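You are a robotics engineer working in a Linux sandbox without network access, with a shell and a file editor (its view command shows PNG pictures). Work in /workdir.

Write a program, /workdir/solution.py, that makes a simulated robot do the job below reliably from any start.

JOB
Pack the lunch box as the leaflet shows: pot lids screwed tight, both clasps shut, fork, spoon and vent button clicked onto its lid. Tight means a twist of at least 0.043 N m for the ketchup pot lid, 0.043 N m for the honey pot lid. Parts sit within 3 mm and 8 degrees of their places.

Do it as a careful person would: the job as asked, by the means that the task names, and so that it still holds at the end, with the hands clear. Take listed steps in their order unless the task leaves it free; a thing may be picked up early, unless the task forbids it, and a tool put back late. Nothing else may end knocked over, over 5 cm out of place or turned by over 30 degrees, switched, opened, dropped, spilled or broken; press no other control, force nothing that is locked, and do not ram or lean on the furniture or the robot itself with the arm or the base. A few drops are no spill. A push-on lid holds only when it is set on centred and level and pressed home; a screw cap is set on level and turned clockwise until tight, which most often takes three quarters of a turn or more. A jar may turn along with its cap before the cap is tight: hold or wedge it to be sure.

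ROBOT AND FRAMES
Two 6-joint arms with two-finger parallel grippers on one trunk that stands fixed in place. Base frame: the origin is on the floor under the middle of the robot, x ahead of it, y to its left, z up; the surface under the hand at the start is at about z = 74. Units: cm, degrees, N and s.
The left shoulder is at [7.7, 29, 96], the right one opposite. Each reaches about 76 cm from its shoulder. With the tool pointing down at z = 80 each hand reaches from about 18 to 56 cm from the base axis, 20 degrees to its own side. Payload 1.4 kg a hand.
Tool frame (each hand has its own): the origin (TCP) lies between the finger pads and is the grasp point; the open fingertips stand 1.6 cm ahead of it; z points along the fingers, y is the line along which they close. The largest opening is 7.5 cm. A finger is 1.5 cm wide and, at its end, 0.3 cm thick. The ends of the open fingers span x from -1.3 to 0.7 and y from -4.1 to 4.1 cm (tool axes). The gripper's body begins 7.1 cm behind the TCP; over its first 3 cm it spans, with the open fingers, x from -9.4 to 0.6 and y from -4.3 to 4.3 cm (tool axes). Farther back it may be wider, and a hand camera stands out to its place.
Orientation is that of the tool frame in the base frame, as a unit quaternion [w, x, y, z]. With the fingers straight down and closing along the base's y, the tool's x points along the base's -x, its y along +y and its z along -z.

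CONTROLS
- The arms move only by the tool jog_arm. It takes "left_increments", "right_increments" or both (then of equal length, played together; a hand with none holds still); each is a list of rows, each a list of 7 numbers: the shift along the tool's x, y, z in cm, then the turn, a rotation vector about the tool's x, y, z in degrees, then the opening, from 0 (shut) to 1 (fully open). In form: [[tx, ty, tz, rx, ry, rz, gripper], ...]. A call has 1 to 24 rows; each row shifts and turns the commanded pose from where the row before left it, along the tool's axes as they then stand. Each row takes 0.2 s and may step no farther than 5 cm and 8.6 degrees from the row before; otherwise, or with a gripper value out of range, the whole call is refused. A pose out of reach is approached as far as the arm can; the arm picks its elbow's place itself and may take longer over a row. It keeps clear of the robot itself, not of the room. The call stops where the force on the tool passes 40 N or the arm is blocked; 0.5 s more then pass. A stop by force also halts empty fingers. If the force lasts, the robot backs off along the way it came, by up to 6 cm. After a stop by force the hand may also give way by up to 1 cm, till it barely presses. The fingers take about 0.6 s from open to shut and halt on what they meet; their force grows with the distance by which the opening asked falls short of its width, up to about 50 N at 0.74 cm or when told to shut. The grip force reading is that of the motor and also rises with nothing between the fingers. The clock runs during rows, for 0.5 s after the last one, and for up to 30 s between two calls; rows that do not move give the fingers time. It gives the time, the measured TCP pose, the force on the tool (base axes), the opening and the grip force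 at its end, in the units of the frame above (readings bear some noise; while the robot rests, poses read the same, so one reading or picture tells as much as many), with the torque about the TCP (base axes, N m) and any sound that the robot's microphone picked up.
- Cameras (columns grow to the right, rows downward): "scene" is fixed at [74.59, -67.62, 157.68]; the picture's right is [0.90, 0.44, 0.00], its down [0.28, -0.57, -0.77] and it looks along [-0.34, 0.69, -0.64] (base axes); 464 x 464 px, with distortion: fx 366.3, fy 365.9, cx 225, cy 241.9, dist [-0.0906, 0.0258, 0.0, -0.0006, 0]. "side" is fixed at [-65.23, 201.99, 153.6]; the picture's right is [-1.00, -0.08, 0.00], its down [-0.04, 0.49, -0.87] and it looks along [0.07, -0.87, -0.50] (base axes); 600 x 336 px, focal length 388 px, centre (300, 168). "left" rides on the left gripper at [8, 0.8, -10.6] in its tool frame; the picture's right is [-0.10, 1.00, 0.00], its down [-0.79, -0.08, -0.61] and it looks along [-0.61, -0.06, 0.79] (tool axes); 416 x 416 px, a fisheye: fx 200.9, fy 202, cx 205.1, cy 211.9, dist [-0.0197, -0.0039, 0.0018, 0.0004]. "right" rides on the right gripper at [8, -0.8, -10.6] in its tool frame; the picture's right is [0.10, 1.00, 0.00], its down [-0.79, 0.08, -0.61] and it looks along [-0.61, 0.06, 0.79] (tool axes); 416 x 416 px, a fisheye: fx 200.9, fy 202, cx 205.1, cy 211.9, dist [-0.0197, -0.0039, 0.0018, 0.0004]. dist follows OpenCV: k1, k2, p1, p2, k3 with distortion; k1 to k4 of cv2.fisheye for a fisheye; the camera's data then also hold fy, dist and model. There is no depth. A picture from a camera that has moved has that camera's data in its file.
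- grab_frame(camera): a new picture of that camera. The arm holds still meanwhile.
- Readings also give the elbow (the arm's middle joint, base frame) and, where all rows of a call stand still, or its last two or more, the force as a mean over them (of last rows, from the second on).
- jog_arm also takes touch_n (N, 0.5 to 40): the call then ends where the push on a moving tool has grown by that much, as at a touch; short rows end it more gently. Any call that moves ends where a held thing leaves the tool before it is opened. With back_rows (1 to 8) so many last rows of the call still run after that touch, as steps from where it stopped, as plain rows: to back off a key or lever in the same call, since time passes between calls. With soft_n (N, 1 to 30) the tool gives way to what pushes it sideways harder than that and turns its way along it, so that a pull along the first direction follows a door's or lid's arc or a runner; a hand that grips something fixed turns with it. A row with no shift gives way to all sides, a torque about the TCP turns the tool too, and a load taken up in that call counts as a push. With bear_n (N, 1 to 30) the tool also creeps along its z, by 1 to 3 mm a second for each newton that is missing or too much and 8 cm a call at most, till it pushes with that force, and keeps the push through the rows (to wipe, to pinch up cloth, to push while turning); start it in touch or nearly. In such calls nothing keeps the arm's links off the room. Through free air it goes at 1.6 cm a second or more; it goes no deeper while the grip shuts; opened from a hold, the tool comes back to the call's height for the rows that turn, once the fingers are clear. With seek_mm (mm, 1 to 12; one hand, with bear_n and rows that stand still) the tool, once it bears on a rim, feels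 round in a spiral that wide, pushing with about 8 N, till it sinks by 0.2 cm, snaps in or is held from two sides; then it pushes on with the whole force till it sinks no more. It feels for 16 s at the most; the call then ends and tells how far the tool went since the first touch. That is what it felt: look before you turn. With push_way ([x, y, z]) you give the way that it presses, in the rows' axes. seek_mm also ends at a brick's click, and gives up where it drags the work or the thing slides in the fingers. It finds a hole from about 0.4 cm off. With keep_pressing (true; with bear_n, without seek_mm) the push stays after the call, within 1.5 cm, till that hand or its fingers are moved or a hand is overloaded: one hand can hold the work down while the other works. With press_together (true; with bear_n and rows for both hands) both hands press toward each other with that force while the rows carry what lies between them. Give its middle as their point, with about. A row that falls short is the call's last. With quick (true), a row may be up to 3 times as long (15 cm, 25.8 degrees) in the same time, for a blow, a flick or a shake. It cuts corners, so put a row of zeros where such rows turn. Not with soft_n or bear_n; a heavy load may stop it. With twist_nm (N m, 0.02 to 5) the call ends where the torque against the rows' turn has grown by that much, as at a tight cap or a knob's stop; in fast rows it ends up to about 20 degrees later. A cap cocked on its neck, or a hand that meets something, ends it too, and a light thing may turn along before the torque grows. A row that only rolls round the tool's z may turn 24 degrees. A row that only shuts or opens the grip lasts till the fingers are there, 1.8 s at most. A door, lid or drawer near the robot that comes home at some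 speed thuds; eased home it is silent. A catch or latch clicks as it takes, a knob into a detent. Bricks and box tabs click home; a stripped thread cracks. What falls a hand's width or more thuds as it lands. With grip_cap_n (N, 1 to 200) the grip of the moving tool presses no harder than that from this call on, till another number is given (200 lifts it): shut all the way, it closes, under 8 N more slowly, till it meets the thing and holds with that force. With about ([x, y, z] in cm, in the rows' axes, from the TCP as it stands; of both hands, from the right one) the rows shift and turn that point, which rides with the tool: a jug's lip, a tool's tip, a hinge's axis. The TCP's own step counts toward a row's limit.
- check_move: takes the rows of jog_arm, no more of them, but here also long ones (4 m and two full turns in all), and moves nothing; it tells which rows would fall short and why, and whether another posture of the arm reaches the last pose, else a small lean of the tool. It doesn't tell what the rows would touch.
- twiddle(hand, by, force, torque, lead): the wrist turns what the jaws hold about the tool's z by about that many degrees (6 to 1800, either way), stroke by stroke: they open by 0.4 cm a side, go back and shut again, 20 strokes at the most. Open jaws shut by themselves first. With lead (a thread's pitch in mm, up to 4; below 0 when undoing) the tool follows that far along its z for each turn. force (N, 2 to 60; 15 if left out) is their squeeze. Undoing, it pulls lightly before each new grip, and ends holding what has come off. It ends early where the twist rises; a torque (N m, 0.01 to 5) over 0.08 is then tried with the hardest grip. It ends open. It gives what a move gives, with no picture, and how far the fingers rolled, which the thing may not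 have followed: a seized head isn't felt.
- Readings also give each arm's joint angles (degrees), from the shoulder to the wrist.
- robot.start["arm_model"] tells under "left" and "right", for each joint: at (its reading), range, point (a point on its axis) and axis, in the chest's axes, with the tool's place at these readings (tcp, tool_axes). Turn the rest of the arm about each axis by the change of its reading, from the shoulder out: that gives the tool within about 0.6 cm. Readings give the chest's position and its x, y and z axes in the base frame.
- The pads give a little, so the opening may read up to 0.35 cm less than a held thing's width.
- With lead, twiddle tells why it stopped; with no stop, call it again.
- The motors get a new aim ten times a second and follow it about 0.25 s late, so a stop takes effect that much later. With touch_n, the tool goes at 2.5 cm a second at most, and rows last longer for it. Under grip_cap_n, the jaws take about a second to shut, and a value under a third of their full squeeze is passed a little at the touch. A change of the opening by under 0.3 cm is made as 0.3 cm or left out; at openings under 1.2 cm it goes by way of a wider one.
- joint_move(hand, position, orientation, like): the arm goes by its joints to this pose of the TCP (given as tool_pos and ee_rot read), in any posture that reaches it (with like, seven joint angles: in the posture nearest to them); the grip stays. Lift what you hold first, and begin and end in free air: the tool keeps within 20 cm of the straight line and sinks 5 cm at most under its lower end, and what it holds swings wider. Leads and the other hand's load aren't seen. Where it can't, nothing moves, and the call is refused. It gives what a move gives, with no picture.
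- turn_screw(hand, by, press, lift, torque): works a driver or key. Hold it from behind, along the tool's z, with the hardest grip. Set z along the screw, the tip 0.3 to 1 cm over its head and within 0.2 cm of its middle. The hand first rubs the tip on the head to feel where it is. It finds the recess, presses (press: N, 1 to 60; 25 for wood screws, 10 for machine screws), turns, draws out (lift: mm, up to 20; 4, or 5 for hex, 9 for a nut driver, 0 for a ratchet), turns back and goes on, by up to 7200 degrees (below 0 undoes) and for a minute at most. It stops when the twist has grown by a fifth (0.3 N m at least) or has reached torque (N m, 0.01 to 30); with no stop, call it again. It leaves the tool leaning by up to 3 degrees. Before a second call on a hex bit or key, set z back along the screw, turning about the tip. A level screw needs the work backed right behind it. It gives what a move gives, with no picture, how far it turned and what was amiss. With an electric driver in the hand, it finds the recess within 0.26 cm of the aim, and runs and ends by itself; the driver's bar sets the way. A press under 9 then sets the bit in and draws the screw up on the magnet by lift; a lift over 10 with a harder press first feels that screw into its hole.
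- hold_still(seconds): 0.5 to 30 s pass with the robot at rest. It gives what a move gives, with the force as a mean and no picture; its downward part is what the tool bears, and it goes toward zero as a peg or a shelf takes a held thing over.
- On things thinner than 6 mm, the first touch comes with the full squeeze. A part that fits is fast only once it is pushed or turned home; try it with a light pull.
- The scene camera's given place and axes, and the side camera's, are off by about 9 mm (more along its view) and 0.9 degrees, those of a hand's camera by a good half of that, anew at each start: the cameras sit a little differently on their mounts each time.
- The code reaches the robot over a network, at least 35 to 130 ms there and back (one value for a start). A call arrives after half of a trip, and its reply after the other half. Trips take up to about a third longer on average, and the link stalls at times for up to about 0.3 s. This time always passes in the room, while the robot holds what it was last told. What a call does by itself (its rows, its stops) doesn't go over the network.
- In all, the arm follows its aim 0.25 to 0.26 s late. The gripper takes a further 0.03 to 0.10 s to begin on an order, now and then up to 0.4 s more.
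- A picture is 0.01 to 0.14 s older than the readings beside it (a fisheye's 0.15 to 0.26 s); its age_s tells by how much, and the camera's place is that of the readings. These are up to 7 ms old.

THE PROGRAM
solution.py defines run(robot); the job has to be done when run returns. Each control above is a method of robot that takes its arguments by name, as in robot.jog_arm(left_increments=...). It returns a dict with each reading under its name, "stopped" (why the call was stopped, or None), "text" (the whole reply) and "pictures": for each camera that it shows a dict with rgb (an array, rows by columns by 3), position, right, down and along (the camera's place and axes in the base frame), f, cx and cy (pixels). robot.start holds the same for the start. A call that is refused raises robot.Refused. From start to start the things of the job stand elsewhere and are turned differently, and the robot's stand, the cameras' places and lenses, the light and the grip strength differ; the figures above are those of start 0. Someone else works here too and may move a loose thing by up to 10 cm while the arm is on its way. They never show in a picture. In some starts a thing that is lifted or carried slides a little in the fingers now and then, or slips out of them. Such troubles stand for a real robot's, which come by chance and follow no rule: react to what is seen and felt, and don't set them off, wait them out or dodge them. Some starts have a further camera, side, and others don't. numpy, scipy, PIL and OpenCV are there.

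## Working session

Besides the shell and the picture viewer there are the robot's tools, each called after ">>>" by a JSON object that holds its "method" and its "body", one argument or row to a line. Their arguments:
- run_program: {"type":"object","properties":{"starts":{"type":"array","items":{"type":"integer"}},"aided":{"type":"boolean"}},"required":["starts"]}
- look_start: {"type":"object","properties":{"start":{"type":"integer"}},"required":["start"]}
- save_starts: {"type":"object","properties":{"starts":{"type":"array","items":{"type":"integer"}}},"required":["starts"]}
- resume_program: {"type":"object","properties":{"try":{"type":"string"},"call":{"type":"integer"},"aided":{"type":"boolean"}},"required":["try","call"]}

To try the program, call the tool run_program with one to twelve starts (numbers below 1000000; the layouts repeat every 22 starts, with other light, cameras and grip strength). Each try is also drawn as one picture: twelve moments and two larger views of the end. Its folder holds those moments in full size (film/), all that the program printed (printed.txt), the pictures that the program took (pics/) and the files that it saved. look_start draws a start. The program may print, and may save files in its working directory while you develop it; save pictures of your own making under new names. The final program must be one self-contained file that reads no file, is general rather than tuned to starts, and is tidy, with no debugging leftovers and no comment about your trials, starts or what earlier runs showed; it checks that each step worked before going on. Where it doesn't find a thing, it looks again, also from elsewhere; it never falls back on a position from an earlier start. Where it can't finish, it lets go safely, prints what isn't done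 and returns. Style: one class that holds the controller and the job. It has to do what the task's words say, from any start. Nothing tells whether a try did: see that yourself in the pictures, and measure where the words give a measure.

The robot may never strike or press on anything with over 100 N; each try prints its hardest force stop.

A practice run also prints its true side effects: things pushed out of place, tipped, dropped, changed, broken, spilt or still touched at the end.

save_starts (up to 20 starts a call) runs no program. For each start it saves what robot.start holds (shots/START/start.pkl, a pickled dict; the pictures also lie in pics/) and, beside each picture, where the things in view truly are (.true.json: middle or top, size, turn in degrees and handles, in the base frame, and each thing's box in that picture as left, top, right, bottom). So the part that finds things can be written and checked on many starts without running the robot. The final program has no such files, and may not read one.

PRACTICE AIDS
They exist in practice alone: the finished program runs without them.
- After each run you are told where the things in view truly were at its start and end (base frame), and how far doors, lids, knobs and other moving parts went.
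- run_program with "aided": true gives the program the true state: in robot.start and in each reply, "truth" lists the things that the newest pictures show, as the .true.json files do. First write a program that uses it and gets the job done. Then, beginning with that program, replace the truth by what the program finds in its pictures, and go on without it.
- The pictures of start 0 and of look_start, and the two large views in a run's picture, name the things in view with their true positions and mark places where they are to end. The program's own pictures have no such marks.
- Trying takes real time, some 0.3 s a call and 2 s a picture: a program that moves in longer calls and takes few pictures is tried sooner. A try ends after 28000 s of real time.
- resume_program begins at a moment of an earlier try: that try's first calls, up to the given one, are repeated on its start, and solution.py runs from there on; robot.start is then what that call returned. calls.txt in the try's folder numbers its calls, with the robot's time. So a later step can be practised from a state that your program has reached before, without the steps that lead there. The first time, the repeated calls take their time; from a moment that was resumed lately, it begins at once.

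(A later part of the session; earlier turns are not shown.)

```bash
cd /workdir && cat src/a_geom.py src/c_parts.py src/d_control.py
```

```text
"""Packs the lunch box as its leaflet shows.

Units are cm, degrees and N.  Poses are 4 x 4 matrices in the base frame.
"""
from functools import lru_cache
from types import SimpleNamespace as Record

import cv2
import numpy as np
from scipy.linalg import block_diag
from scipy.optimize import linear_sum_assignment, linprog
from scipy.spatial import ConvexHull
from scipy.spatial.transform import Rotation

# ---------------------------------------------------------------- poses

X, Y, Z = np.eye(3)


def rot(vector):
    """Rotation matrix of a rotation vector in degrees."""
    return cv2.Rodrigues(np.radians(np.asarray(vector, float)))[0]


def rotvec(matrix):
    return np.degrees(Rotation.from_matrix(matrix[:3, :3]).as_rotvec())


def pose(position=(0, 0, 0), turn=(0, 0, 0)):
    out = np.eye(4)
    out[:3, :3] = rot(turn) if np.ndim(turn) == 1 else turn
    out[:3, 3] = position
    return out


def inv(T):
    return pose(-T[:3, :3].T @ T[:3, 3], T[:3, :3].T)


def carry(T, points):
    return np.asarray(points, float) @ T[:3, :3].T + T[:3, 3]


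def nudged(T, step):
    """T shifted by step[:3] and turned about its own origin by step[3:], in base axes."""
    step = np.asarray(step, float)
    return pose(T[:3, 3] + step[:3], rot(step[3:]) @ T[:3, :3])


def moved(T, shift):
    return pose(T[:3, 3] + shift, T[:3, :3])


def turned(T, point, angle):
    """T turned about the upright line through one of its own points."""
    pivot = pose(carry(T, point))
    return pivot @ pose(turn=angle * Z) @ inv(pivot) @ T


def gap(A, B):
    """The step that nudges B into A."""
    return np.r_[A[:3, 3] - B[:3, 3], rotvec(A[:3, :3] @ B[:3, :3].T)]


def between(A, B, part):
    return nudged(A, gap(B, A) * part)


def heading(T):
    return np.degrees(np.arctan2(T[1, 0], T[0, 0]))


def lean(T):
    return np.degrees(np.arccos(np.clip(T[2, 2], -1, 1)))


def wrapped(angle, period=360):
    return (angle + period / 2) % period - period / 2


def norm(v):
    return np.linalg.norm(v, axis=-1)


def unit(v):
    return v / np.maximum(norm(v), 1e-9)[..., None]


# ---------------------------------------------------------------- the arms

SIDE = {"left": 1, "right": -1}
DOWN = np.diag([-1.0, 1.0, -1.0])
WRIST_TO_TCP = np.array([4.4, 0, 16.63])
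UPPER_ARM, FOREARM, WRIST_LINK = 26.4, np.array([24.5, 0, 6.0]), 7.4
JOINT_LOW = np.array([-148, -88, 22, -88, 2, -118])
JOINT_HIGH = np.array([173, 118, 175, 88, 178, 118])


def tool_axes(yaw=0.0, pitch=0.0):
    """Fingers down, then swung away from the camera by pitch and turned by yaw."""
    return rot(yaw * Z) @ rot(-pitch * Y) @ DOWN


def chain(hand, q):
    """Place and axis of each joint, and the tool's pose."""
    s = SIDE[hand]
    links = (((6, 30 * s, 96), -s * Z, q[0]), ((2, 0, 0), Y, q[1]),
             (UPPER_ARM * Z, Y, q[2] - 90), (FOREARM, Y, q[3] - 90),
             (-WRIST_LINK * Z, s * X, q[4] - 90), ((0, 0, 0), s * Z, q[5]))
    T, places, axes = np.eye(4), [], []
    for offset, axis, angle in links:
        T = T @ pose(offset, axis * angle)
        places.append(T[:3, 3])
        axes.append(T[:3, :3] @ axis)
    return np.array(places), np.array(axes), T @ pose(DOWN @ WRIST_TO_TCP, DOWN)


def forward(hand, q):
    return chain(hand, q)[2]


def inverse(hand, T):
    """Joint angles of one or many tool poses, elbow up; not a number beyond the arm's length."""
    s = SIDE[hand]
    x, y, z = np.moveaxis(T[..., :3, 3] - T[..., :3, :3] @ WRIST_TO_TCP - (6, 30 * s, 96), -1, 0)
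    swing = np.arctan2(y, x)
    first, second, third = np.moveaxis(T[..., :3, :3] @ DOWN, (-2, -1), (0, 1))
    outward, across = np.cos(swing) * first + np.sin(swing) * second, np.cos(swing) * second - np.sin(swing) * first
    pitch, side = np.arctan2(outward[2], third[2]), -np.arcsin(np.clip(across[2], -1, 1))
    roll = np.arctan2(across[0], across[1])
    out, up = np.hypot(x, y) - 2 + WRIST_LINK * np.sin(pitch), z + WRIST_LINK * np.cos(pitch)
    fore = norm(FOREARM)
    cosine = (out ** 2 + up ** 2 - UPPER_ARM ** 2 - fore ** 2) / (2 * UPPER_ARM * fore)
    bend = np.arccos(np.where(np.abs(cosine) <= 1, cosine, np.nan))
    shoulder = np.arctan2(out, up) - np.arctan2(fore * np.sin(bend), UPPER_ARM + fore * cosine)
    elbow = bend + np.arctan2(FOREARM[2], FOREARM[0])
    return np.degrees(np.stack([-s * swing, shoulder, elbow, pitch - shoulder - elbow + np.pi,
                                np.pi / 2 + s * side, s * roll], -1))


def allowed(q, margin=0.0):
    return ((q > JOINT_LOW + margin) & (q < JOINT_HIGH - margin)).all(-1)


# What sets the true tool apart from the read one, as rows of six: the joints' zero errors, their
# sag per N m, their slack, a nudge of the shoulder and a nudge of the tool.
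ERRORS_MEAN = np.array([[0] * 6, [0, 0.07, 0, 0.4, 0.7, 0], [-0.14, -0.03, 0, -0.02, -0.07, -0.04],
                        [0, 0, 0, 0, -0.55, 0], [0, 0, -0.08, 0.15, -0.5, 0]])
ERRORS_SPREAD = np.array([[0.8, 1.4, 1.4, 1.8, 1.8, 1.8], [0.01, 0.04, 0.08, 0.25, 0.4, 0.1], [0.04] * 6,
                          [0.15, 0.15, 0.15, 0.25, 0.3, 0.05], [0.05, 0.05, 0.08, 0.2, 0.2, 0.1]])
LINK_MASSES = np.array([0, 1.4, 1.0, 0.47, 0.4, 0.7])
JOINT_PLAY = np.array([0.25, 0.7, 0.45, 0.38, 0.42, 0.42])  # how far friction holds a joint behind its aim
STIFFNESS = np.array([1.4, 1.4, 1.4, 0.175, 0.175, 0.175])  # N m per degree
READING_NOISE = np.array([0.012, 0.012, 0.012, 0.04, 0.04, 0.04])


def jacobian(hand, q):
    """How the tool is nudged by one degree of each joint."""
    places, axes, T = chain(hand, q)
    return np.c_[np.cross(np.radians(axes), T[:3, 3] - places), axes].T


def gravity_torques(hand, q):
    places, axes, T = chain(hand, q)
    middles = np.r_[(places[:4] + places[1:5]) / 2, [places[4], carry(T, (-4.4, 0, -10))]]
    beyond = np.triu(np.ones((6, 6))) * LINK_MASSES
    moments = beyond @ middles - beyond.sum(1)[:, None] * places
    return 0.0981 * np.sum(np.cross(moments, -Z) * axes, 1)


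def shoulder_nudge(hand, step):
    shoulder = pose((6, 30 * SIDE[hand], 96))
    return nudged(shoulder, step) @ inv(shoulder)


def true_tool(hand, q, way, errors):
    """Where the tool really is at joint readings q, which were last driven the given way."""
    zero, sag, slack, shoulder, tool = errors
    links = q + zero + sag * gravity_torques(hand, q + zero) + slack * way
    return shoulder_nudge(hand, shoulder) @ forward(hand, links) @ pose(tool[:3], tool[3:])


def rough_joints(hand, T, errors):
    """The joint readings that really bring the tool to one or many poses, leaving sag and slack aside."""
    zero, _, _, shoulder, tool = errors
    return inverse(hand, inv(shoulder_nudge(hand, shoulder)) @ T @ inv(pose(tool[:3], tool[3:]))) - zero


def true_joints(hand, T, errors):
    """The joint readings that really bring the tool to T, leaving the slack aside; None if it is too far."""
    q = rough_joints(hand, T, errors)
    return None if np.isnan(q).any() else q - errors[1] * gravity_torques(hand, q + errors[0])


def shifted_origin(lever):
    """Turns a nudge of a frame into the same motion of a frame that lies `lever` farther on."""
    out = np.eye(6)
    out[:3, 3:] = np.radians(np.cross(np.eye(3), lever).T)
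    return out


def error_slopes(hand, q, way):
    """How the tool is nudged by each of the arm's errors."""
    J, T = jacobian(hand, q), forward(hand, q)
    return np.c_[J, J * gravity_torques(hand, q), J * way,
                 shifted_origin(T[:3, 3] - (6, 30 * SIDE[hand], 96)), np.kron(np.eye(2), T[:3, :3])]
# ---------------------------------------------------------------- the gripper

CAMERA_AT = np.array([8.0, 0.8, -10.6])
MOUNT_SPREAD = np.array([0.4, 0.4, 0.5, 0.3, 0.3, 0.3])
POSE_NOISE = np.array([0.04, 0.04, 0.04, 0.12, 0.12, 0.12])
WIDEST, TIP = 7.5, 1.6
FINGER_TIP = [(0.65, 0, TIP), (0.65, 0.27, TIP), (-0.38, 0, TIP), (-0.38, 0.15, TIP)]
FINGER_KINK = [(0.65, 0, -1.04), (0.65, 0.72, -1.04), (-1.2, 0, 0.93), (-1.2, 0.15, 0.93)]
FINGER_ROOT = [(0.65, 0.28, -5), (0.65, 2.34, -5), (-6.35, 0.28, -5), (-6.35, 0.5, -5)]
FINGER_BASE = [(x, y, z) for x in (0.9, -8) for y in (0.2, 3.1) for z in (-4.7, -7)]
PALM = solid(slab((10.4, 9.4, 10), (-4.2, 0, -11.3)), alike="dark")


def nominal_mount(hand):
    """The hand camera's pose in the tool frame, as built."""
    s = SIDE[hand]
    return pose(CAMERA_AT * (1, s, 1), rot((90 + 5.6 * s) * Z) @ rot(-37.75 * X))


@lru_cache(maxsize=200)
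def gripper(width):
    parts = ((FINGER_TIP + FINGER_KINK, "dark"), (FINGER_KINK + FINGER_ROOT, "dark"), (FINGER_BASE, None))
    return [solid((np.array(points) + (0, width / 2 + 0.01, 0)) * (1, s, 1), colour, "dark")
            for s in (1, -1) for points, colour in parts] + [PALM]


@lru_cache(maxsize=200)
def gripper_points(width):
    """Points on the fingers' backs, the hand's body and its camera."""
    z = np.linspace(TIP, -5, 15)
    thickness, back = np.interp(z, (-5, -1.04, TIP), (2.34, 0.72, 0.27)), np.interp(z, (-5, 0.93, TIP), (-7.2, -1.2, -0.38))
    finger = np.concatenate([np.c_[x, side * thickness, z] for side, count in ((1, 5), (0, 2))
                             for x in np.linspace(back, 0.65, count)] + [np.array(FINGER_BASE) * (1, 0.8, 1)])
    finger += (0, width / 2, 0)
    body = [(x, y, -7.1) for x in np.linspace(-9.4, 0.6, 5) for y in np.linspace(-4.5, 4.5, 5)]
    camera = [(x, y, z) for x, z in ((6, -10), (8, -9.3), (10.8, -10.2)) for y in (-2.5, 0, 2.5)]
    return np.concatenate([finger, finger * (1, -1, 1), body, camera])


def pinching(point, axes):
    """The tool pose whose fingertips close on a point, the lowest of them level with it."""
    low = (np.array(FINGER_TIP + FINGER_KINK) @ axes.T)[:, 2].min()
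    middle = axes @ (-0.1, 0, 1.1)
    return pose(np.subtract(point, (*middle[:2], low)), axes)


# ---------------------------------------------------------------- the lunch box and its parts
# Each part's origin lies under its middle and its x runs lengthwise; the box's x points to the rings.

TABLE, MAT, MAT_SIZE = 74.0, 74.8, np.array([73.6, 34.1])
FLOOR, RIB_TOP = 0.4, 4.3  # the latter over the floor
HINGE, CLASP_OPEN, CLASP_SHUT = np.array([12.15, 0, 3.94]), -6.0, 90.0
LID_TOP = 1.1


def block(colour, size, corner=0.0, edge=0.0, at=(0, 0, 0), alike=None):
    return solid(slab(size, np.add(at, size[2] / 2 * Z), corner, edge), colour, alike)


def disc(colour, radius, height, edge, at=(0, 0, 0), alike=None, stretch=1.0):
    rim = [(radius - edge * (1 - np.cos(a)), edge * (1 - np.sin(a))) for a in np.radians([0, 45, 90])]
    return solid(lathe(rim + [(r, height - z) for r, z in rim], at, stretch), colour, alike)


def pot(colour, alike=None):
    return [disc(colour, 2.02, 2.75, 0.1, alike=alike), disc(colour, 1.85, 0.9, 0.1, 2.47 * Z, alike)]


def cup(colour):
    return [solid(lathe([(2.19, 0), (2.82, 2.56), (2.8, 2.6)]), colour)]


def fork_head(start, end, half, thickness, at):
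    neck = [(x, s * y, z) for x, y in ((start, 0.48), (3.2, half), (3.4, half))
            for s in (1, -1) for z in (0, thickness)]
    return [solid(np.add(neck, at), "orange")] + [
        block("orange", (end - 3.2, 0.42, thickness), at=np.add(at, (end / 2 + 1.6, k * (half - 0.21), 0)))
        for k in (-1, 0, 1)]


def clasp_frame(end, angle):
    """The frame of the clasp at one end of the box (1 or -1), raised by this angle."""
    return pose(turn=(90 - 90 * end) * Z) @ pose(HINGE, -angle * Y)


@lru_cache(maxsize=200)
def clasp(end, angle):
    return [solid(carry(clasp_frame(end, angle), slab(size, at)), "orange")
            for size, at in (((2.97, 5.92, 0.32), (1.4, 0, 0)), ((0.32, 5.92, 1.16), (2.73, 0, 0.42)))]


def prism(size, corner=0.0, at=(0, 0), wall=None):
    """An upright obstacle; with a wall's thickness it is hollow."""
    return Record(size=np.array(size), corner=corner, at=np.array([*at, 0]), wall=wall)


def kind(size, period, bodies, width, tips, squeeze, alongs=(0,), prisms=None):
    """A kind of part.  It looks the same after a turn by `period` (0 if round).  It is held over `width`
    at one of the places `alongs`, with the fingertips `tips` above its foot and a force of `squeeze`."""
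    corner = size[0] / 2 if period == 0 else min(size[1] / 2, 0.6)
    return Record(size=np.array(size), corner=corner, period=period, bodies=bodies, colour=bodies[0].colour,
                  width=width, tips=tips, squeeze=squeeze, alongs=alongs, prisms=prisms or [prism(size, corner)])


ROBOT_FRONT = 16.8  # of the beam that carries the arms
ROBOT_BODY = block(None, (30, 82, 6), at=(ROBOT_FRONT - 15, 0, 80.2))
BOX_SHELL = solid(np.r_[slab((23.5, 14.97, 1), 5.1 * Z, 0.87, 0.08), slab((23.19, 14.66, 2), Z, 0.87, 0.33)], "teal")
BOX_LUGS = [block(None, (0.9, 8.2, 1.0), at=(12.1 * end, 0, 3.45)) for end in (1, -1)]
BOX_WALLS = [block(None, size, at=np.multiply(at, side)) for side in (1, -1)
             for size, at in (((23.3, 0.3, 5.6), (0, 7.33, 0)), ((0.3, 14.8, 5.6), (11.6, 0, 0)))]
BOX_RIBS = [block(None, (1.15, 0.6, 4.7), at=(x, y, 0)) for x in (-3.9, 3.9) for y in (-6.9, 6.9)]
LID_BODIES = [
    block("green", (23.7, 15.2, 0.06), 1.0, at=(LID_TOP - 0.06) * Z),
    block("teal", (7.95, 1.31, 2.1), 0.3, 0.3, 0.75 * Z),
    disc("teal", 0.385, 0.72, 0.03, (-8.03, 0, LID_TOP)),
    disc("purple", 1.365, 0.02, 0.005, (3.62, -4.425, LID_TOP), stretch=1.525),
    *fork_head(1.4, 5.85, 1.1, 0.02, (0, 4.425, LID_TOP)),
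    *[block("teal", (0.76, 0.3, 0.58), 0.06, 0.06, (x, y + side, LID_TOP))
      for x in (-4.71, 0.71) for y in (-4.425, 4.425) for side in (-0.873, 0.873)]]
LID_PLATE = block("green", (23.7, 15.2, 0.6), 1.0, at=(LID_TOP - 0.6) * Z)
BUTTON_BODIES = [solid(lathe([(1.08, 1.12), (1.04, 1.25), (0.92, 1.32)]), "white"),
                 solid(lathe([(1.04, 0), (1.06, 1.2)]), "white", "shade")]
TOMATO = solid(lathe([(1.47 * np.sin(a), 1.39 * (1 - np.cos(a))) for a in np.radians(np.arange(7.5, 180, 15))]), "red")

BOX_PRISMS = [prism((23.2, 14.67, 5.6), 0.72, wall=0.3), prism((23, 14.5, FLOOR)),
              *[prism((3.4, 8.2, 4.8), at=(13.45 * end, 0)) for end in (1, -1)],
              *[prism((1.15, 0.6, 4.7), at=(x, y)) for x in (-3.9, 3.9) for y in (-6.9, 6.9)]]
LID_PRISMS = [prism((23.7, 15.2, LID_TOP), 1.0), prism((7.95, 1.31, 2.85)), prism((0.8, 0.8, 1.8), 0.4, (-8.03, 0)),
              *[prism((0.76, 2.05, 1.7), at=(x, y)) for x in (-4.71, 0.71) for y in (-4.425, 4.425)]]
CUP_PRISMS = [prism((5.2, 5.2, 2.6), 2.6, wall=0.42)]
CUP_TAPER = 13.5

KINDS = {
    "box": kind((29.5, 15.0, 5.6), 360, [BOX_SHELL], 0.7, 3.2, 30, (0, -7.8, 7.8), BOX_PRISMS),
    "rack": kind((10.4, 6.6, 1.7), 180, [block(None, (10.2, 6.2, 1.6))], 0, 0, 0),
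    "divider": kind((14.2, 0.4, 4.5), 180, [block("green", (14.2, 0.4, 4.5))], 0.4, 2.4, 30, (0, -2, 2)),
    "ice pack": kind((12.5, 4.2, 1.4), 180, [block("blue", (12.5, 4.15, 1.42), 0.5, 0.45)], 4.2, 0.6, 20,
                     (0, -1.5, 1.5, -3.5, 3.5)),
    "bread": kind((9.7, 3.5, 1.65), 180, [block("yellow", (9.6, 3.48, 1.65), 0.7, 0.3)], 3.5, 0.3, 3.5),
    "purple cup": kind((5.6, 5.6, 2.6), 0, cup("purple"), 0.6, 1.1, 4, prisms=CUP_PRISMS),
< truncated lines 347-409 >
...       frames = [(pose((0, side * 1.93, 0), -side * CUP_TAPER * X), 0) for side in (1, -1)]
    if name == "box":
        frames = [(moved(T, side * 7.33 * Y), cost) for T, cost in frames for side in (1, -1)]
    middle = pose((part.tips + 0.3) * Z)
    slants = [(roll, skew) for skew in ((0, 30, -30) if part.period and part.size[0] < 13 else (0,))
              for roll in ((0,) if name in ("box", "divider") else (0, 13, -13))]
    grips, costs, skews, square = zip(*[
        (T @ middle @ pose(turn=skew * Z) @ pose(turn=roll * X) @ inv(middle)
         @ pinching(part.tips * Z, tool_axes(0, pitch)),
         cost + (pitch / (20 if pitch > 0 else 12)) ** 2 + abs(roll) / 4 + abs(skew) / 4, skew, roll == skew == 0)
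        for roll, skew in slants for T, cost in frames
        for pitch in range(21 if skew else 0 if roll else -21, 36, 7)])
    turns = np.array([pose(turn=angle * Z) for angle in range(0, 360, part.period or TURN_STEP)])
    tools = turns @ np.array(grips)[:, None]
    spans = part.width / np.cos(np.radians(skews)) + 1.5 * np.abs(np.tan(np.radians(skews)))
    hands = np.array([gripper_points(round(span + 0.2, 1)) for span in spans])
    return Record(grips=grips, costs=np.array(costs), skews=skews, spans=spans, square=np.array(square),
                  turns=turns, tools=tools, points=carry_all(tools, hands[:, None]).astype(np.float32))


def own_body(view):
    """What the robot itself hides in a view."""
    return [(body, view.tool) for body in gripper(round(view.width, 1))] + [(ROBOT_BODY, np.eye(4))]


def footprint(name):
    """Points that, each widened by the kind's corner, cover its footprint."""
    half = KINDS[name].size[:2] / 2 - KINDS[name].corner
    return np.array([(x, y, 0) for x in np.linspace(-half[0], half[0], int(half[0] + 1.9))
                     for y in np.linspace(-half[1], half[1], int(half[1] + 1.9))])


def carry_all(poses, points):
    return points @ np.swapaxes(poses[..., :3, :3], -1, -2) + poses[..., None, :3, 3]


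def rounded_distance(points, size, corner):
    """How far points lie outside a rounded rectangle about the origin; below zero inside it."""
    beyond = np.abs(points[..., :2]) - np.asarray(size)[:2] / 2 + corner
    return norm(np.maximum(beyond, 0)) + np.minimum(beyond.max(-1), 0) - corner


def beside(name, points):
    """How far points in a part's own frame lie beside its footprint."""
    if name == "mat":
        return rounded_distance(points, MAT_SIZE, 1.0)
    return rounded_distance(points, KINDS[name].size, KINDS[name].corner)


@lru_cache(maxsize=None)
def sole(name):
    """Points of the face that a kind stands on."""
    grid = np.mgrid[-12:12.1:0.25, -8:8.1:0.25, :1].reshape(3, -1).T
    inside = -beside(name, grid) - {"purple cup": 0.6, "pink cup": 0.6, "tomato": 1.2}.get(name, 0.1)
    return grid[(inside >= 0) & (inside < 0.3) | (inside >= 0) & (grid % 1 == 0).all(1)]


def candidates(name, votes, angles, count):
    """The places and headings at which a map best shows a footprint with nothing around it."""
    half = int(norm((MAT_SIZE if name == "mat" else KINDS[name].size)[:2]) / 2 / MAP_CELL) + 7
    grid = (np.indices((2 * half + 1,) * 2).transpose(1, 2, 0) - half) * MAP_CELL
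    best, headings, out = np.zeros(MAP_SHAPE, np.float32), np.zeros(MAP_SHAPE), []
    for angle in angles:
        away = beside(name, grid @ rot(angle * Z)[:2, :2])
        inside, band = (away < 0) & (away > -2), (away > 0.2) & (away < 1.4)
        score = cv2.filter2D(votes, -1, np.float32(inside / inside.sum() - band / band.sum()))
        headings[score > best], best = angle, np.maximum(best, score)
    while len(out) < count and best.max() > 0.12:
        cell = np.unravel_index(np.argmax(best), MAP_SHAPE)
        out.append(pose((*cell_places(cell), MAT), headings[cell] * Z))
        cv2.circle(best, tuple(map(int, cell[::-1])), 10, 0, -1)
    return out


def overlaps(part, name, T):
    """Whether a thing of this kind at T would lie where the part does."""
    return min(beside(part.name, (inv(part.T) @ T)[:3, 3]), beside(name, (inv(T) @ part.T)[:3, 3])) < 0.5


def spacing(name, poses, things):
    """How far a kind's footprint stays from all the things, at one or many poses."""
    points = carry_all(poses, footprint(name))
    return np.min([beside(other, carry(inv(T), points)).min(-1) for other, T in things], 0) - KINDS[name].corner
class LunchPacker:
    """Drives both arms by what their cameras show, and packs the box step by step."""

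    def __init__(self, robot):
        self.robot = robot
        self.arms = [Record(hand=hand, slots=slice(30 * i, 30 * i + 30), mount=nominal_mount(hand), q=None,
                            way=np.zeros(6), play=JOINT_PLAY.copy(), moves=0, opening=WIDEST, held=None,
                            gains=np.ones(3), home=True)
                     for i, hand in enumerate(SIDE)]
        self.state = np.r_[ERRORS_MEAN.ravel(), ERRORS_MEAN.ravel()]
        self.doubt = np.diag(np.r_[ERRORS_SPREAD.ravel(), ERRORS_SPREAD.ravel(), np.ones(6)] ** 2)
        self.box, self.parts, self.mat = Record(name="box", T=None, packed=None), [], None
        self.clicks, self.clasps, self.lid_on = 0, {1: CLASP_OPEN, -1: CLASP_OPEN}, []
        self.steps, self.doubtful, self.sweeps, self.station = list(STEPS), [], 0, None
        self.read(robot.start)
        for arm in self.arms:
            arm.aim = arm.q.copy()

    # ------------------------------------------------------------ moving

    def read(self, reply):
        self.reply = reply
        self.clicks += reply["text"].lower().count("click")
        for arm in self.arms:
            w, *xyz = reply[arm.hand + "_ee_rot"]
            T = pose(reply[arm.hand + "_tool_pos"], Rotation.from_quat([*xyz, w]).as_matrix())
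            q = np.delete(reply[arm.hand + "_joint angles"], 2)
            J = jacobian(arm.hand, q) / READING_NOISE[:, None]
            q += np.linalg.solve(J.T @ J + np.eye(6) / 0.035 ** 2, J.T @ (gap(T, forward(arm.hand, q)) / READING_NOISE))
            if arm.q is not None:
                arm.way = np.clip(arm.way + (q - arm.q) / 0.2, -1, 1)
            arm.q, arm.width = q, reply[arm.hand + "_width"]
            arm.force = np.array(reply.get(arm.hand + "_mean force", reply[arm.hand + "_wrist_force"]))

    def errors(self, arm):
        return self.state[arm.slots].reshape(5, 6)

    def tool(self, arm):
        """The true pose of the tool, as far as it is known."""
        return true_tool(arm.hand, arm.q, arm.way, self.errors(arm))

    def joints(self, arm, T, margin=0.0):
        """The joint readings for a true tool pose; None where it is out of reach."""
        q = true_joints(arm.hand, T, self.errors(arm))
        return q if q is not None and allowed(q, margin) else None

    @staticmethod
    def rows(arm, aims):
        """The rows that take the arm's command through these joint angles."""
        rows = []
        for aim in np.clip(np.reshape(aims, (-1, 6)), JOINT_LOW - 3, JOINT_HIGH + 1):
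            step = gap(forward(arm.hand, aim), forward(arm.hand, arm.aim))
            count = int(max(norm(step[:3]) / 4.6, norm(step[3:]) / 8.0)) + 1
            poses = [forward(arm.hand, q) for q in np.linspace(arm.aim, aim, count + 1)]
            for before, after in zip(poses, poses[1:]):
                change = inv(before) @ after
                rows.append([*map(float, change[:3, 3]), *map(float, rotvec(change))])
            arm.aim = aim
        return rows

    def send(self, *moves, rest=2, **options):
        """Plays (arm, joint aims) pairs together; tells whether the robot stopped early."""
        plans = [(arm, self.rows(arm, aims)) for arm, aims in moves]
        count = max(len(rows) for _, rows in plans) + rest
        for first in range(0, count, 24):
            self.read(self.robot.jog_arm(**options, **{
                arm.hand + "_increments": [row + [float(np.clip(arm.opening / WIDEST, 0, 1))]
                                           for row in (rows + [[0.0] * 6] * count)[first:min(first + 24, count)]]
                for arm, rows in plans}))
            stopped = self.reply["stopped"] or "out of reach" in self.reply["text"]
            for arm, _ in plans:
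                if stopped:
                    arm.aim, arm.moves = arm.q.copy(), 0
                if arm.held and arm.opening < 1 and (arm.width < 0.6 * arm.held.span or "left the tool" in str(stopped)):
                    self.lose(arm)
            if stopped:
                return True
        return False

    def lose(self, arm):
        part, arm.held = arm.held, None
        if part is not self.box:
            part.T = self.tool(arm) @ part.in_hand
        raise LookupError(f"the {part.name} has slipped out of the fingers")

    def led(self, arm, path):
        """Joint aims that run ahead of the path by what the joints' friction holds back."""
        aims, last, lead = [], arm.q, np.clip(arm.aim - arm.q, -arm.play, arm.play)
        slack, way = self.errors(arm)[2], arm.way
        for q in path:
            change = q - slack * way - last
            moves = np.abs(change) > 0.08
            way = np.where(moves, np.sign(change), way)
            lead = np.where(moves, way * arm.play, lead)
            last = np.where(moves, q - slack * way, last)
            aims.append(last + lead)
        arm.expected = last
        return aims

    def line(self, arm, start, end, pace):
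        """Joint angles along a straight line of the tool, easing off at both ends."""
        first, last = (true_joints(arm.hand, T, self.errors(arm)) for T in (start, end))
        if last is None:
            raise RuntimeError("a place is out of reach")
        first = arm.q if first is None else first
        speeds = np.full(6, min(3 * pace, 7))
        speeds[2] = min(speeds[2], 0.13 * (min(first[2], last[2]) - 12))  # a straight elbow is hard to steer
        count = int(max(norm(end[:3, 3] - start[:3, 3]) / pace, np.abs((last - first) / speeds).max())) + 1
        count += count // 3
        path = []
        for k in range(1, count + 1):
            part = k / count - 0.25 * np.sin(2 * np.pi * k / count) / np.pi
            blend = first + (last - first) * part
            T = true_tool(arm.hand, blend, 0, self.errors(arm))
            T[:3, 3] = start[:3, 3] + (end[:3, 3] - start[:3, 3]) * part
            q = self.joints(arm, T)
            path.append(blend if q is None else q)
        return path

    def route(self, arm, poses, pace):
        path, start = [], self.tool(arm)
        for end in poses:
            path += self.line(arm, start, end, pace)
            start = end
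        return arm, self.led(arm, path)

    def go(self, arm, *poses, pace=3.0, **options):
        """Moves the tool through true poses, `pace` cm to a row."""
        return self.send(self.route(arm, poses, pace), **options)

    def glide(self, arm, *poses, pace=4.5):
        """Moves through free air, and learns from where the arm comes to rest how it trails its command."""
        start = arm.q.copy()
        if self.go(arm, *poses, pace=pace, rest=2 if self.joints(arm, poses[-1])[2] > 50 else 4):
            self.send((arm, []), rest=5)
            if self.go(arm, *poses[-2:], pace=1.5):
                raise LookupError("something is in the hand's way")
        miss = np.clip(arm.q - arm.expected, -1.5, 1.5)
        arm.moves += 1
        arm.aim = arm.aim + miss / min(arm.moves, 6)
        if arm.moves > 3:
            far = np.abs(arm.q - start) > 3
            arm.play = np.clip(arm.play - 0.1 * miss * arm.way * far, 0.5 * JOINT_PLAY, 1.8 * JOINT_PLAY)

    def nudge(self, arm, change):
        """Turns joints by small angles, taking up their friction; the others are eased so that they stay put."""
        start, way, lead = arm.q.copy(), np.sign(change), arm.aim - arm.q
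        ahead = np.maximum(0.85 * np.abs(change), 0.1) + np.clip(lead * way, 0.5 * arm.play, 2.5 * arm.play)
        self.send((arm, [arm.q + np.where(way, way * ahead, np.clip(lead, -0.4 * arm.play, 0.4 * arm.play))]), rest=1)
        went = np.sign(arm.q - start) * (np.abs(arm.q - start) > 0.15)  # such joints stand just behind their aims
        arm.aim = arm.aim + 0.4 * np.abs(went) * (arm.q + went * arm.play - arm.aim)

    def shortfall(self, arm, goal, point):
        """How the shoulder and the wrist have to turn to bring a point of the tool where the goal has it."""
        tool = self.tool(arm)
        J = shifted_origin(tool[:3, :3] @ point) @ jacobian(arm.hand, arm.q)
        miss = gap(goal @ pose(point), tool @ pose(point))
        change = np.zeros(6)
        change[[1, 3, 4, 5]] = np.linalg.solve(J[np.ix_([0, 1, 2, 5], [1, 3, 4, 5])], miss[[0, 1, 2, 5]])
        return change, J

    def poise(self, arm, goal, point, tolerance, height=0.45, by=()):
        """Stands the tool just over its goal, so that the shoulder alone can bring it down there.

        A single joint keeps to its arc whatever the friction does, and the wrist trims most finely.
        """
        q = self.joints(arm, goal)
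        if q is None:
            raise LookupError("a place is out of reach")
        q[1] += height / jacobian(arm.hand, q)[2, 1]
        self.go(arm, *by, true_tool(arm.hand, q, 0, self.errors(arm)), pace=1.3, rest=1)
        self.trim(arm, goal, point, tolerance)

    def trim(self, arm, goal, point, tolerance):
        for count in range(10):
            change, J = self.shortfall(arm, goal, point)
            change[:3] = 0
            change[np.abs(change) * (norm(J[:3].T) + 0.12 * np.abs(J[5])) < tolerance] = 0
            if count and not change.any():
                break
            self.nudge(arm, change)

    def sink(self, arm, goal, point, tries=2):
        """Brings the tool down by the shoulder; tells how far over the goal it stays."""
        for _ in range(tries):
            change, J = self.shortfall(arm, goal, point)
            if -0.2 < -change[1] * J[2, 1] < 0.07:
                break
            self.nudge(arm, change * (0, 1, 0, 0, 0, 0))
        return self.above(arm, goal, point)

    def above(self, arm, goal, point):
        return (carry(self.tool(arm), point) - carry(goal, point))[2]

    @staticmethod
    def strain(arm, q, force, point):
        """How far the aims have to lie beyond joint angles q to push with a force at a point of the tool."""
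        J = shifted_origin(forward(arm.hand, q)[:3, :3] @ point) @ jacobian(arm.hand, q)
        return np.degrees(J[:3].T @ force) / 100 / STIFFNESS

    def bearing(self, arm, q, force, point):
        """The joint aims with which the arm, standing at q, pushes so in spite of its friction."""
        extra = self.strain(arm, q, force, point)
        return q + extra + np.clip(extra, -arm.play, arm.play)

    def grip(self, arm, opening, squeeze=200, rest=2):
        arm.opening = opening
        return self.send((arm, [arm.q]), rest=rest, grip_cap_n=squeeze)
```

```bash
cd /workdir && sed -n 135,210p src/c_parts.py
```

```text
    "rack": kind((10.4, 6.6, 1.7), 180, [block(None, (10.2, 6.2, 1.6))], 0, 0, 0),
    "divider": kind((14.2, 0.4, 4.5), 180, [block("green", (14.2, 0.4, 4.5))], 0.4, 2.4, 30, (0, -2, 2)),
    "ice pack": kind((12.5, 4.2, 1.4), 180, [block("blue", (12.5, 4.15, 1.42), 0.5, 0.45)], 4.2, 0.6, 20,
                     (0, -1.5, 1.5, -3.5, 3.5)),
    "bread": kind((9.7, 3.5, 1.65), 180, [block("yellow", (9.6, 3.48, 1.65), 0.7, 0.3)], 3.5, 0.3, 3.5),
    "purple cup": kind((5.6, 5.6, 2.6), 0, cup("purple"), 0.6, 1.1, 4, prisms=CUP_PRISMS),
    "pink cup": kind((5.6, 5.6, 2.6), 0, cup("pink"), 0.6, 1.1, 4, prisms=CUP_PRISMS),
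    "cheese": kind((3.4, 3.4, 2.0), 0, [disc("cream", 1.68, 2.0, 0.42, alike="yellow")], 3.35, 1.2, 3.5),
    "tomato": kind((3.0, 3.0, 2.8), 0, [TOMATO], 2.9, 1.2, 3.5),
    "honey pot": kind((4.1, 4.1, 3.4), 0, pot("amber", "yellow"), 4.05, 1.6, 15),
    "ketchup pot": kind((4.1, 4.1, 3.4), 0, pot("red"), 4.05, 1.6, 15),
    "honey pot lid": kind((4.3, 4.3, 1.2), 0, [disc("yellow", 2.14, 1.2, 0.08)], 4.3, 0.45, 20),
    "ketchup pot lid": kind((4.3, 4.3, 1.2), 0, [disc("red", 2.14, 1.2, 0.08)], 4.3, 0.45, 20),
    "box lid": kind((23.7, 15.2, 2.85), 360, LID_BODIES, 1.3, 1.45, 45, (0, -2, 2), LID_PRISMS),
    "vent button": kind((2.2, 2.2, 1.3), 0, BUTTON_BODIES, 2.1, 0.3, 30),
    "spoon": kind((11.4, 2.6, 1.1), 360, [block("purple", (7.35, 1.2, 1.12), 0.25, 0.25, -2.02 * X),
                                          disc("purple", 1.31, 0.28, 0.03, (3.64, 0, 0.03), stretch=1.56)],
                  1.2, 0.25, 35, (-2.05,)),
    "fork": kind((11.4, 2.1, 1.1), 360, [block("orange", (7.35, 1.22, 1.12), 0.25, 0.25, -2.02 * X),
                                         *fork_head(1.45, 5.65, 1.04, 0.25, 0.03 * Z)], 1.2, 0.25, 35, (-2.05,))}


@lru_cache(maxsize=None)
def squashed(name):
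    """The shapes that a kind may take between the fingers."""
    shares = {"bread": (1, 0.93, 0.86, 0.79), "cup": (1, 0.92, 0.84, 0.76, 0.68)}.get(name.split()[-1], ())
    return [[solid(body.points * (1, share, 1), body.colour) for body in KINDS[name].bodies]
            for share in shares] or [KINDS[name].bodies]


def step(name, at, way, turn=0, drop=0.0, care=1.0, on=None):
    """A step of the leaflet: a part's place in the box, the way it is put there, how far over the place
    the fingers have to let go, and the part that it is centred on."""
    return Record(name=name, place=pose(at, turn * Z), way=way, drop=drop, care=care, on=on)


LID_FOOT = 5.15
STEPS = [step("divider", (-3.9, 0, FLOOR), "slot", 90, care=2),
         step("divider", (3.9, 0, FLOOR), "slot", 90, care=2),
         step("ice pack", (-7.8, 0, FLOOR), "lay", 90, drop=0.5),
         step("bread", (-7.8, 0, FLOOR + 1.42), "lay", 90),
         step("bread", (-7.8, 0, FLOOR + 3.04), "lay", 90),
         step("purple cup", (0, -3.6, FLOOR), "lay"),
         step("pink cup", (0, 3.6, FLOOR), "lay"),
         step("cheese", (0, -3.6, FLOOR + 0.4), "lay", drop=0.9, on="purple cup"),
         step("tomato", (0, 3.6, FLOOR + 0.4), "lay", drop=0.3, on="pink cup"),
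         step("honey pot", (7.8, -3.6, FLOOR), "seat", care=1.5),
         step("ketchup pot", (7.8, 3.6, FLOOR), "seat", care=1.5),
         step("honey pot lid", (7.8, -3.6, FLOOR + 2.5), "screw", care=2, on="honey pot"),
         step("ketchup pot lid", (7.8, 3.6, FLOOR + 2.5), "screw", care=2, on="ketchup pot"),
         step("box lid", (0, 0, LID_FOOT), "cover", care=2),
         step("vent button", (-8.03, 0, LID_FOOT + LID_TOP), "click", care=2),
         step("spoon", (0.05, -4.425, LID_FOOT + LID_TOP), "click", care=2),
         step("fork", (0.05, 4.425, LID_FOOT + LID_TOP), "click", care=2)]
TURN_STEP, HOVER, THREAD = 15, 5.0, 0.3
DITHER = 0.09 * np.array([(0, 0, 0), (0, 0, 0), (1, 1, 0), (-1, -1, 0), (1, -1, 0), (-1, 1, 0)])
PARKING, HANDING_OVER, HOPELESS = 2.5, 3.5, 100  # what one more move, or a part left out, costs in planning


@lru_cache(maxsize=None)
def holds(name):
    """The ways to hold a kind: grips (tool poses in the part's frame) with their awkwardness, the turns
    that leave the part looking the same, and the tool pose for each grip under each turn.
    Grips that are not square to the part serve only to fetch it nearer."""
    part = KINDS[name]
    frames = [(pose((along, 0, 0), flip * Z), abs(along - part.alongs[0]) / 2)
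              for along in part.alongs for flip in ((0, 180) if part.period == 360 else (0,))]
    if name.endswith("cup"):
        frames = [(pose((0, side * 1.93, 0), -side * CUP_TAPER * X), 0) for side in (1, -1)]
    if name == "box":
        frames = [(moved(T, side * 7.33 * Y), cost) for T, cost in frames for side in (1, -1)]
    middle = pose((part.tips + 0.3) * Z)
    slants = [(roll, skew) for skew in ((0, 30, -30) if part.period and part.size[0] < 13 else (0,))
              for roll in ((0,) if name in ("box", "divider") else (0, 13, -13))]
    grips, costs, skews, square = zip(*[
        (T @ middle @ pose(turn=skew * Z) @ pose(turn=roll * X) @ inv(middle)
```

```bash
cd /workdir && cat src/j_handle.py src/l_job.py
```

```text
    # ------------------------------------------------------------ handling the parts

    def among(self, view, part):
        """The view with all that may hide the part as its blockers."""
        near = self.where(part)[:3, 3] if part is not view.arm.held else view.tool[:3, 3]
        blockers = own_body(view)
        for name, T in self.things(part, view.arm.held):
            away = beside(name, carry(inv(T), near))
            if name == "box":
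                blockers += [(body, T) for body in BOX_WALLS + BOX_RIBS + self.box_bodies()[1:]]
            elif away < 12 and not (name.endswith("cup") and away < 0):
                blockers += [(body, T) for body in KINDS[name].bodies]
        return Record(**{**vars(view), "blockers": blockers})

    def lowest(self, arm, T):
        points = gripper_points(0.0)
        if arm.held:
            points = np.concatenate([points, carry(arm.held.in_hand, sole(arm.held.name))])
        return carry(T, points)[:, 2].min()

    def travel(self, arm, T):
        """Takes the tool to T, no higher than it must to clear what lies on the way."""
        here = self.tool(arm)
        way = np.linspace(here[:3, 3], T[:3, 3], 16)
        width = 7 + (KINDS[arm.held.name].size[0] / 2 if arm.held else 0)
        top = max([MAT] + [place[2, 3] + KINDS[name].size[2] for name, place in self.things(arm.held)
                           if beside(name, carry(inv(place), way)).min() < width])
        rises = [top + 2.0 - self.lowest(arm, end) for end in (here, T)]
        poses = [self.within_reach(arm, moved(end, rise * Z)) for end, rise in zip((here, T), rises) if rise > 0.4]
        self.glide(arm, *poses, self.within_reach(arm, T), pace=3.0 if arm.held else 4.5)

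    def look_from(self, arm, T):
        """A picture from pose T, or from as much farther ahead as the camera needs to see past the robot's body."""
        T = moved(T, max(ROBOT_FRONT - carry(T, CAMERA_AT)[0], 0) * X)
        if norm(gap(T, self.tool(arm))) > 0.5:
            self.travel(arm, T)
        return self.look(arm)

    def locate(self, part, view):
        """Finds a lying part anew from close by."""
        if part.packed is not None:
            return self.inspect(part, view)
        if spacing(part.name, part.T, [("box", self.box.T)]) < 8:
            self.sight_box(view)
        views = [self.among(view, part)]
        found = self.fit_lying(part.name, part.T, views, (16, 12, 8, 5, 3))
        if found.support < 0.8:
            found = max([found] + [self.fit_lying(part.name, moved(part.T, rot(angle * Z) @ X), views, (10, 7, 5, 3))
                                   for angle in range(0, 360, 60)], key=rating)
        self.note("locate", part.name, gap(found.T, part.T), lean(found.T), found.support, found.miss, view=view, part=(part.name, found.T))
        if found.support < 0.5:
            raise LookupError(f"the {part.name} is not where it was")
        part.T = found.T

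    def inspect(self, part, *views):
        """Finds anew how a part lies in or on the box; its height and lean show only in two views."""
        sights = []
        for view in views:
            into_box, view = inv(self.seen_box(view)), self.among(view, part)
            view.T, view.blockers = into_box @ view.T, [(body, into_box @ T) for body, T in view.blockers]
            sights.append((view, KINDS[part.name].bodies))
        spread = (0.5, 0.5, 0.3, 3, 3, 5) if len(views) > 1 else (0.5, 0.5, 0.06, 0.5, 0.5, 5)
        found = fit(sights, part.packed, spread, (10, 7, 5, 3, 2, 2), bloom=BLOOM)
        for view in views: self.note("inspect", part.name, gap(found.T, part.packed), found.support, found.miss, view.support, view=view, part=(part.name, self.box.T @ found.T))
        if found.support < 0.35:
            part.T, part.packed = self.where(part), None
            raise LookupError(f"the {part.name} is not in its place")
        part.packed = found.T
        return found.support

    def seen_box(self, view):
        """The box's pose as seen from a view, looking farther and farther from where it stood."""
        before = self.doubt.copy()
        for shift in (1.2, 11, 0):
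            box = self.sight_box(view)
            if box is not None:
                return box
            self.note("nobox", view.support, view=view)
            self.loosen_box(shift, 3 + shift)
        self.doubt = before
        raise LookupError("the box is not where it was")

    def measure(self, arm, view, slide, twist=1.5):
        """Finds how the held part sits in the fingers: about as it did, or else where it has slid to."""
        part, view = arm.held, self.among(view, arm.held)
        axes, before = np.kron(np.eye(2), view.tool[:3, :3]), view.tool @ arm.held.in_hand
        sway = slide * (40 if KINDS[part.name].period else 8)
        spread = axes @ np.diag(np.square([slide, 0.05 * twist, slide, twist, sway, twist])) @ axes.T

        def best(spread, reaches):
            return max((fit([(view, bodies)], before, spread, reaches, bloom=BLOOM) for bodies in squashed(part.name)),
                       key=rating)
        found = best(spread, (16, 12, 8, 5, 3, 2, 2) if twist > 2 else (8, 5, 3, 2, 2))
        if norm(gap(found.T, before)[:3]) > 0.2 + slide or found.support < 0.45:
            slid = best(spread + np.diag(np.square([0.1, 0.1, 0.6, 3, 3, 1])), (16, 12, 8, 5, 3, 2, 2))
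            self.note("slid?", gap(inv(view.tool) @ slid.T, part.in_hand), rating(slid), rating(found))
            found = slid if rating(slid) > rating(found) - 0.03 else found
        self.note("measure", part.name, gap(inv(view.tool) @ found.T, part.in_hand), found.support, found.miss,
                  view=view, part=(part.name, found.T))
        if found.support < 0.33:
            raise LookupError(f"the {part.name} does not sit well in the fingers")
        part.in_hand = inv(view.tool) @ found.T

    def pick(self, part, putting):
        """Takes a part in the way that best suits where it is to go; gives the plan."""
        kind, ways = KINDS[part.name], holds(part.name)
        for _ in range(4):
            plan = self.plan(part, putting)
            if plan.cost == np.inf:
                raise LookupError(f"the {part.name} is out of reach")
            arm, before = plan.arm, self.where(part)
            self.note("PLAN", part.name, arm.hand, plan.cost, 180 - lean(ways.grips[plan.grip]), plan.room)
            self.use(arm)
            arm.opening = min(ways.spans[plan.grip] + 0.2 + 1.1 * plan.room, WIDEST)
            view = self.look_from(arm, moved(before @ ways.tools[plan.grip, plan.take], HOVER * Z))
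            if part is self.box:
                self.seen_box(view)
            else:
                self.locate(part, view)
            T = self.where(part)
            room = self.room(part.name, T, self.things(part))
            if norm(T[:3, 3] - before[:3, 3]) < 2 and room[plan.grip, plan.take] > 0.5 * plan.room \
                    and self.effort(part.name, T, room)[plan.side, plan.grip, plan.take] < np.inf:
                break
        T, grip = T @ ways.turns[plan.take], ways.grips[plan.grip]
        goal = T @ grip
        above = moved(goal, max(kind.size[2] - kind.tips + 0.7, 2) * Z)
        across = [moved(goal, HOVER * Z)] if norm(gap(goal, self.tool(arm))[:2]) > 2 else []
        self.poise(arm, goal, TIP * Z, 0.15, 0.35, by=across + [above])
        if self.sink(arm, moved(goal, 0.05 * Z), TIP * Z) > 0.3 and self.sink(arm, goal, TIP * Z) > 0.45:
            raise LookupError(f"the fingers do not get down beside the {part.name}")
        self.note("down", gap(self.tool(arm), goal))
        self.grip(arm, 0.25 if part.name.endswith("cup") else 0, kind.squeeze, rest=4)
        self.note("picked", gap(self.tool(arm), goal), arm.width, self.reply[arm.hand + "_grasp_force"])
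        span = ways.spans[plan.grip]
        if not kind.width - 0.7 < arm.width < span + 0.7:
            raise LookupError(f"the fingers missed the {part.name}")
        part.in_hand = nudged(inv(grip), gap(inv(self.tool(arm)) @ T, inv(grip)) * (1, 0, 1, 0, 1, 0))
        if ways.skews[plan.grip]:  # the fingers turn it toward square as they close
            turn = ways.skews[plan.grip] * (1 - ramp(arm.width, kind.width, span))
            pivot = pose(carry(grip, TIP * Z))
            part.in_hand = part.in_hand @ pivot @ pose(turn=turn * Z) @ inv(pivot)
        part.T, part.packed, part.span, arm.held = T, None, arm.width, part
        return plan

    def lift(self, arm, height=4.0):
        self.go(arm, self.within_reach(arm, moved(self.tool(arm), height * Z)), pace=1.8, rest=0)

    def sighted(self, arm, place, slide):
        """The tool pose that brings the held part to a place in the box, by a new picture of both."""
        view = self.look(arm)
        self.seen = self.seen_box(view)
        self.measure(arm, view, slide)
        return self.seen @ place @ inv(arm.held.in_hand)

    def astray(self, arm, place):
        """How far the held part is from a place in the box."""
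        return gap(inv(self.seen) @ self.tool(arm) @ arm.held.in_hand, place)

    def push(self, arm, forces, point, q=None):
        """Pushes down with these forces in turn, one to a row."""
        q = arm.q.copy() if q is None else q
        return self.send((arm, [self.bearing(arm, q, -force * Z, point) for force in forces]), rest=0)

    def release(self, arm, room):
        """Opens the fingers as far as there is room."""
        part = arm.held
        part.T, arm.held = self.tool(arm) @ part.in_hand, None
        self.grip(arm, max(KINDS[part.name].width + 0.25 + min(room, 1.0), 1.25))

    def rise(self, arm, height):
        """Draws the fingers out along their length, and then up until their tips are at a height."""
        out = self.within_reach(arm, self.tool(arm) @ pose(-1.8 * Z))
        self.go(arm, out, self.within_reach(arm, moved(out, max(height - self.lowest(arm, out), 0.5) * Z)), pace=1.5)

    def set_aside(self, part, spot):
        plan = self.pick(part, spot.effort)
        self.lift(plan.arm)
        self.set_down(plan.arm, spot.T @ holds(part.name).turns[plan.put], 1.5 if holds(part.name).square[plan.grip] else 6)
        self.locate(part, self.look_from(plan.arm, self.tool(plan.arm)))

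    def set_down(self, arm, T, twist=0.0):
        """Stands the held part at T; given how far it may be twisted in the fingers, looks at it first."""
        part = arm.held
        self.travel(arm, moved(T @ inv(part.in_hand), 2.5 * Z))
        if twist:
            self.measure(arm, self.look(arm), 0.15, twist)
        goal = T @ inv(part.in_hand)
        self.poise(arm, goal, part.in_hand[:3, 3], 0.3 if twist else 0.05, 0.3)
        self.sink(arm, moved(goal, -0.1 * Z), part.in_hand[:3, 3])
        self.release(arm, 1.0)
        self.rise(arm, MAT + 5)
    # ------------------------------------------------------------ the job

    def let_go(self):
        """Puts back whatever is held, and takes both hands clear."""
        for arm in self.arms:
            if arm.held is self.box:
                self.release(arm, 1.5)
            elif arm.held:
                self.lift(arm)
                self.set_down(arm, arm.held.T)
            elif 0 < arm.width and arm.opening < 1:
                self.grip(arm, min(arm.width + 0.8, WIDEST))
            if self.lowest(arm, self.tool(arm)) < MAT + 8:
                self.rise(arm, MAT + 9)
        for arm in self.arms:
            arm.opening = WIDEST
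            self.retire(arm)

    def attempt(self, task, *arguments):
        """Does a task, looking round anew after each mishap; tells whether it got done."""
        for count in range(5):
            try:
                if count:
                    self.let_go()
                    if self.parts:
                        self.look_again()
                task(*arguments)
                return True
            except (LookupError, RuntimeError, self.robot.Refused) as trouble:
                print(f"Trying again: {trouble}.")
                self.note("TROUBLE", trouble, where(trouble))
        return False

    def run(self):
        working = self.attempt(self.survey)
        save(self, "survey")
        self.resume(working)

    def resume(self, working):
        while working and self.steps:
            if self.lid_on and min(self.clasps.values()) < CLASP_SHUT:
                working = self.attempt(self.shut_clasps)
            else:
                working = self.attempt(self.pack, self.steps[0])
            save(self, self.steps[0].name if self.steps else "end")
        self.attempt(self.let_go)
        left = [step.name for step in self.steps] + ["clasps"] * int(min(self.clasps.values()) < CLASP_SHUT)
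        if self.doubtful:
            print("May not sit exactly in place:", ", ".join(self.doubtful))
        print("Not done: " + ", ".join(left) if left else "The lunch box is packed.")
```

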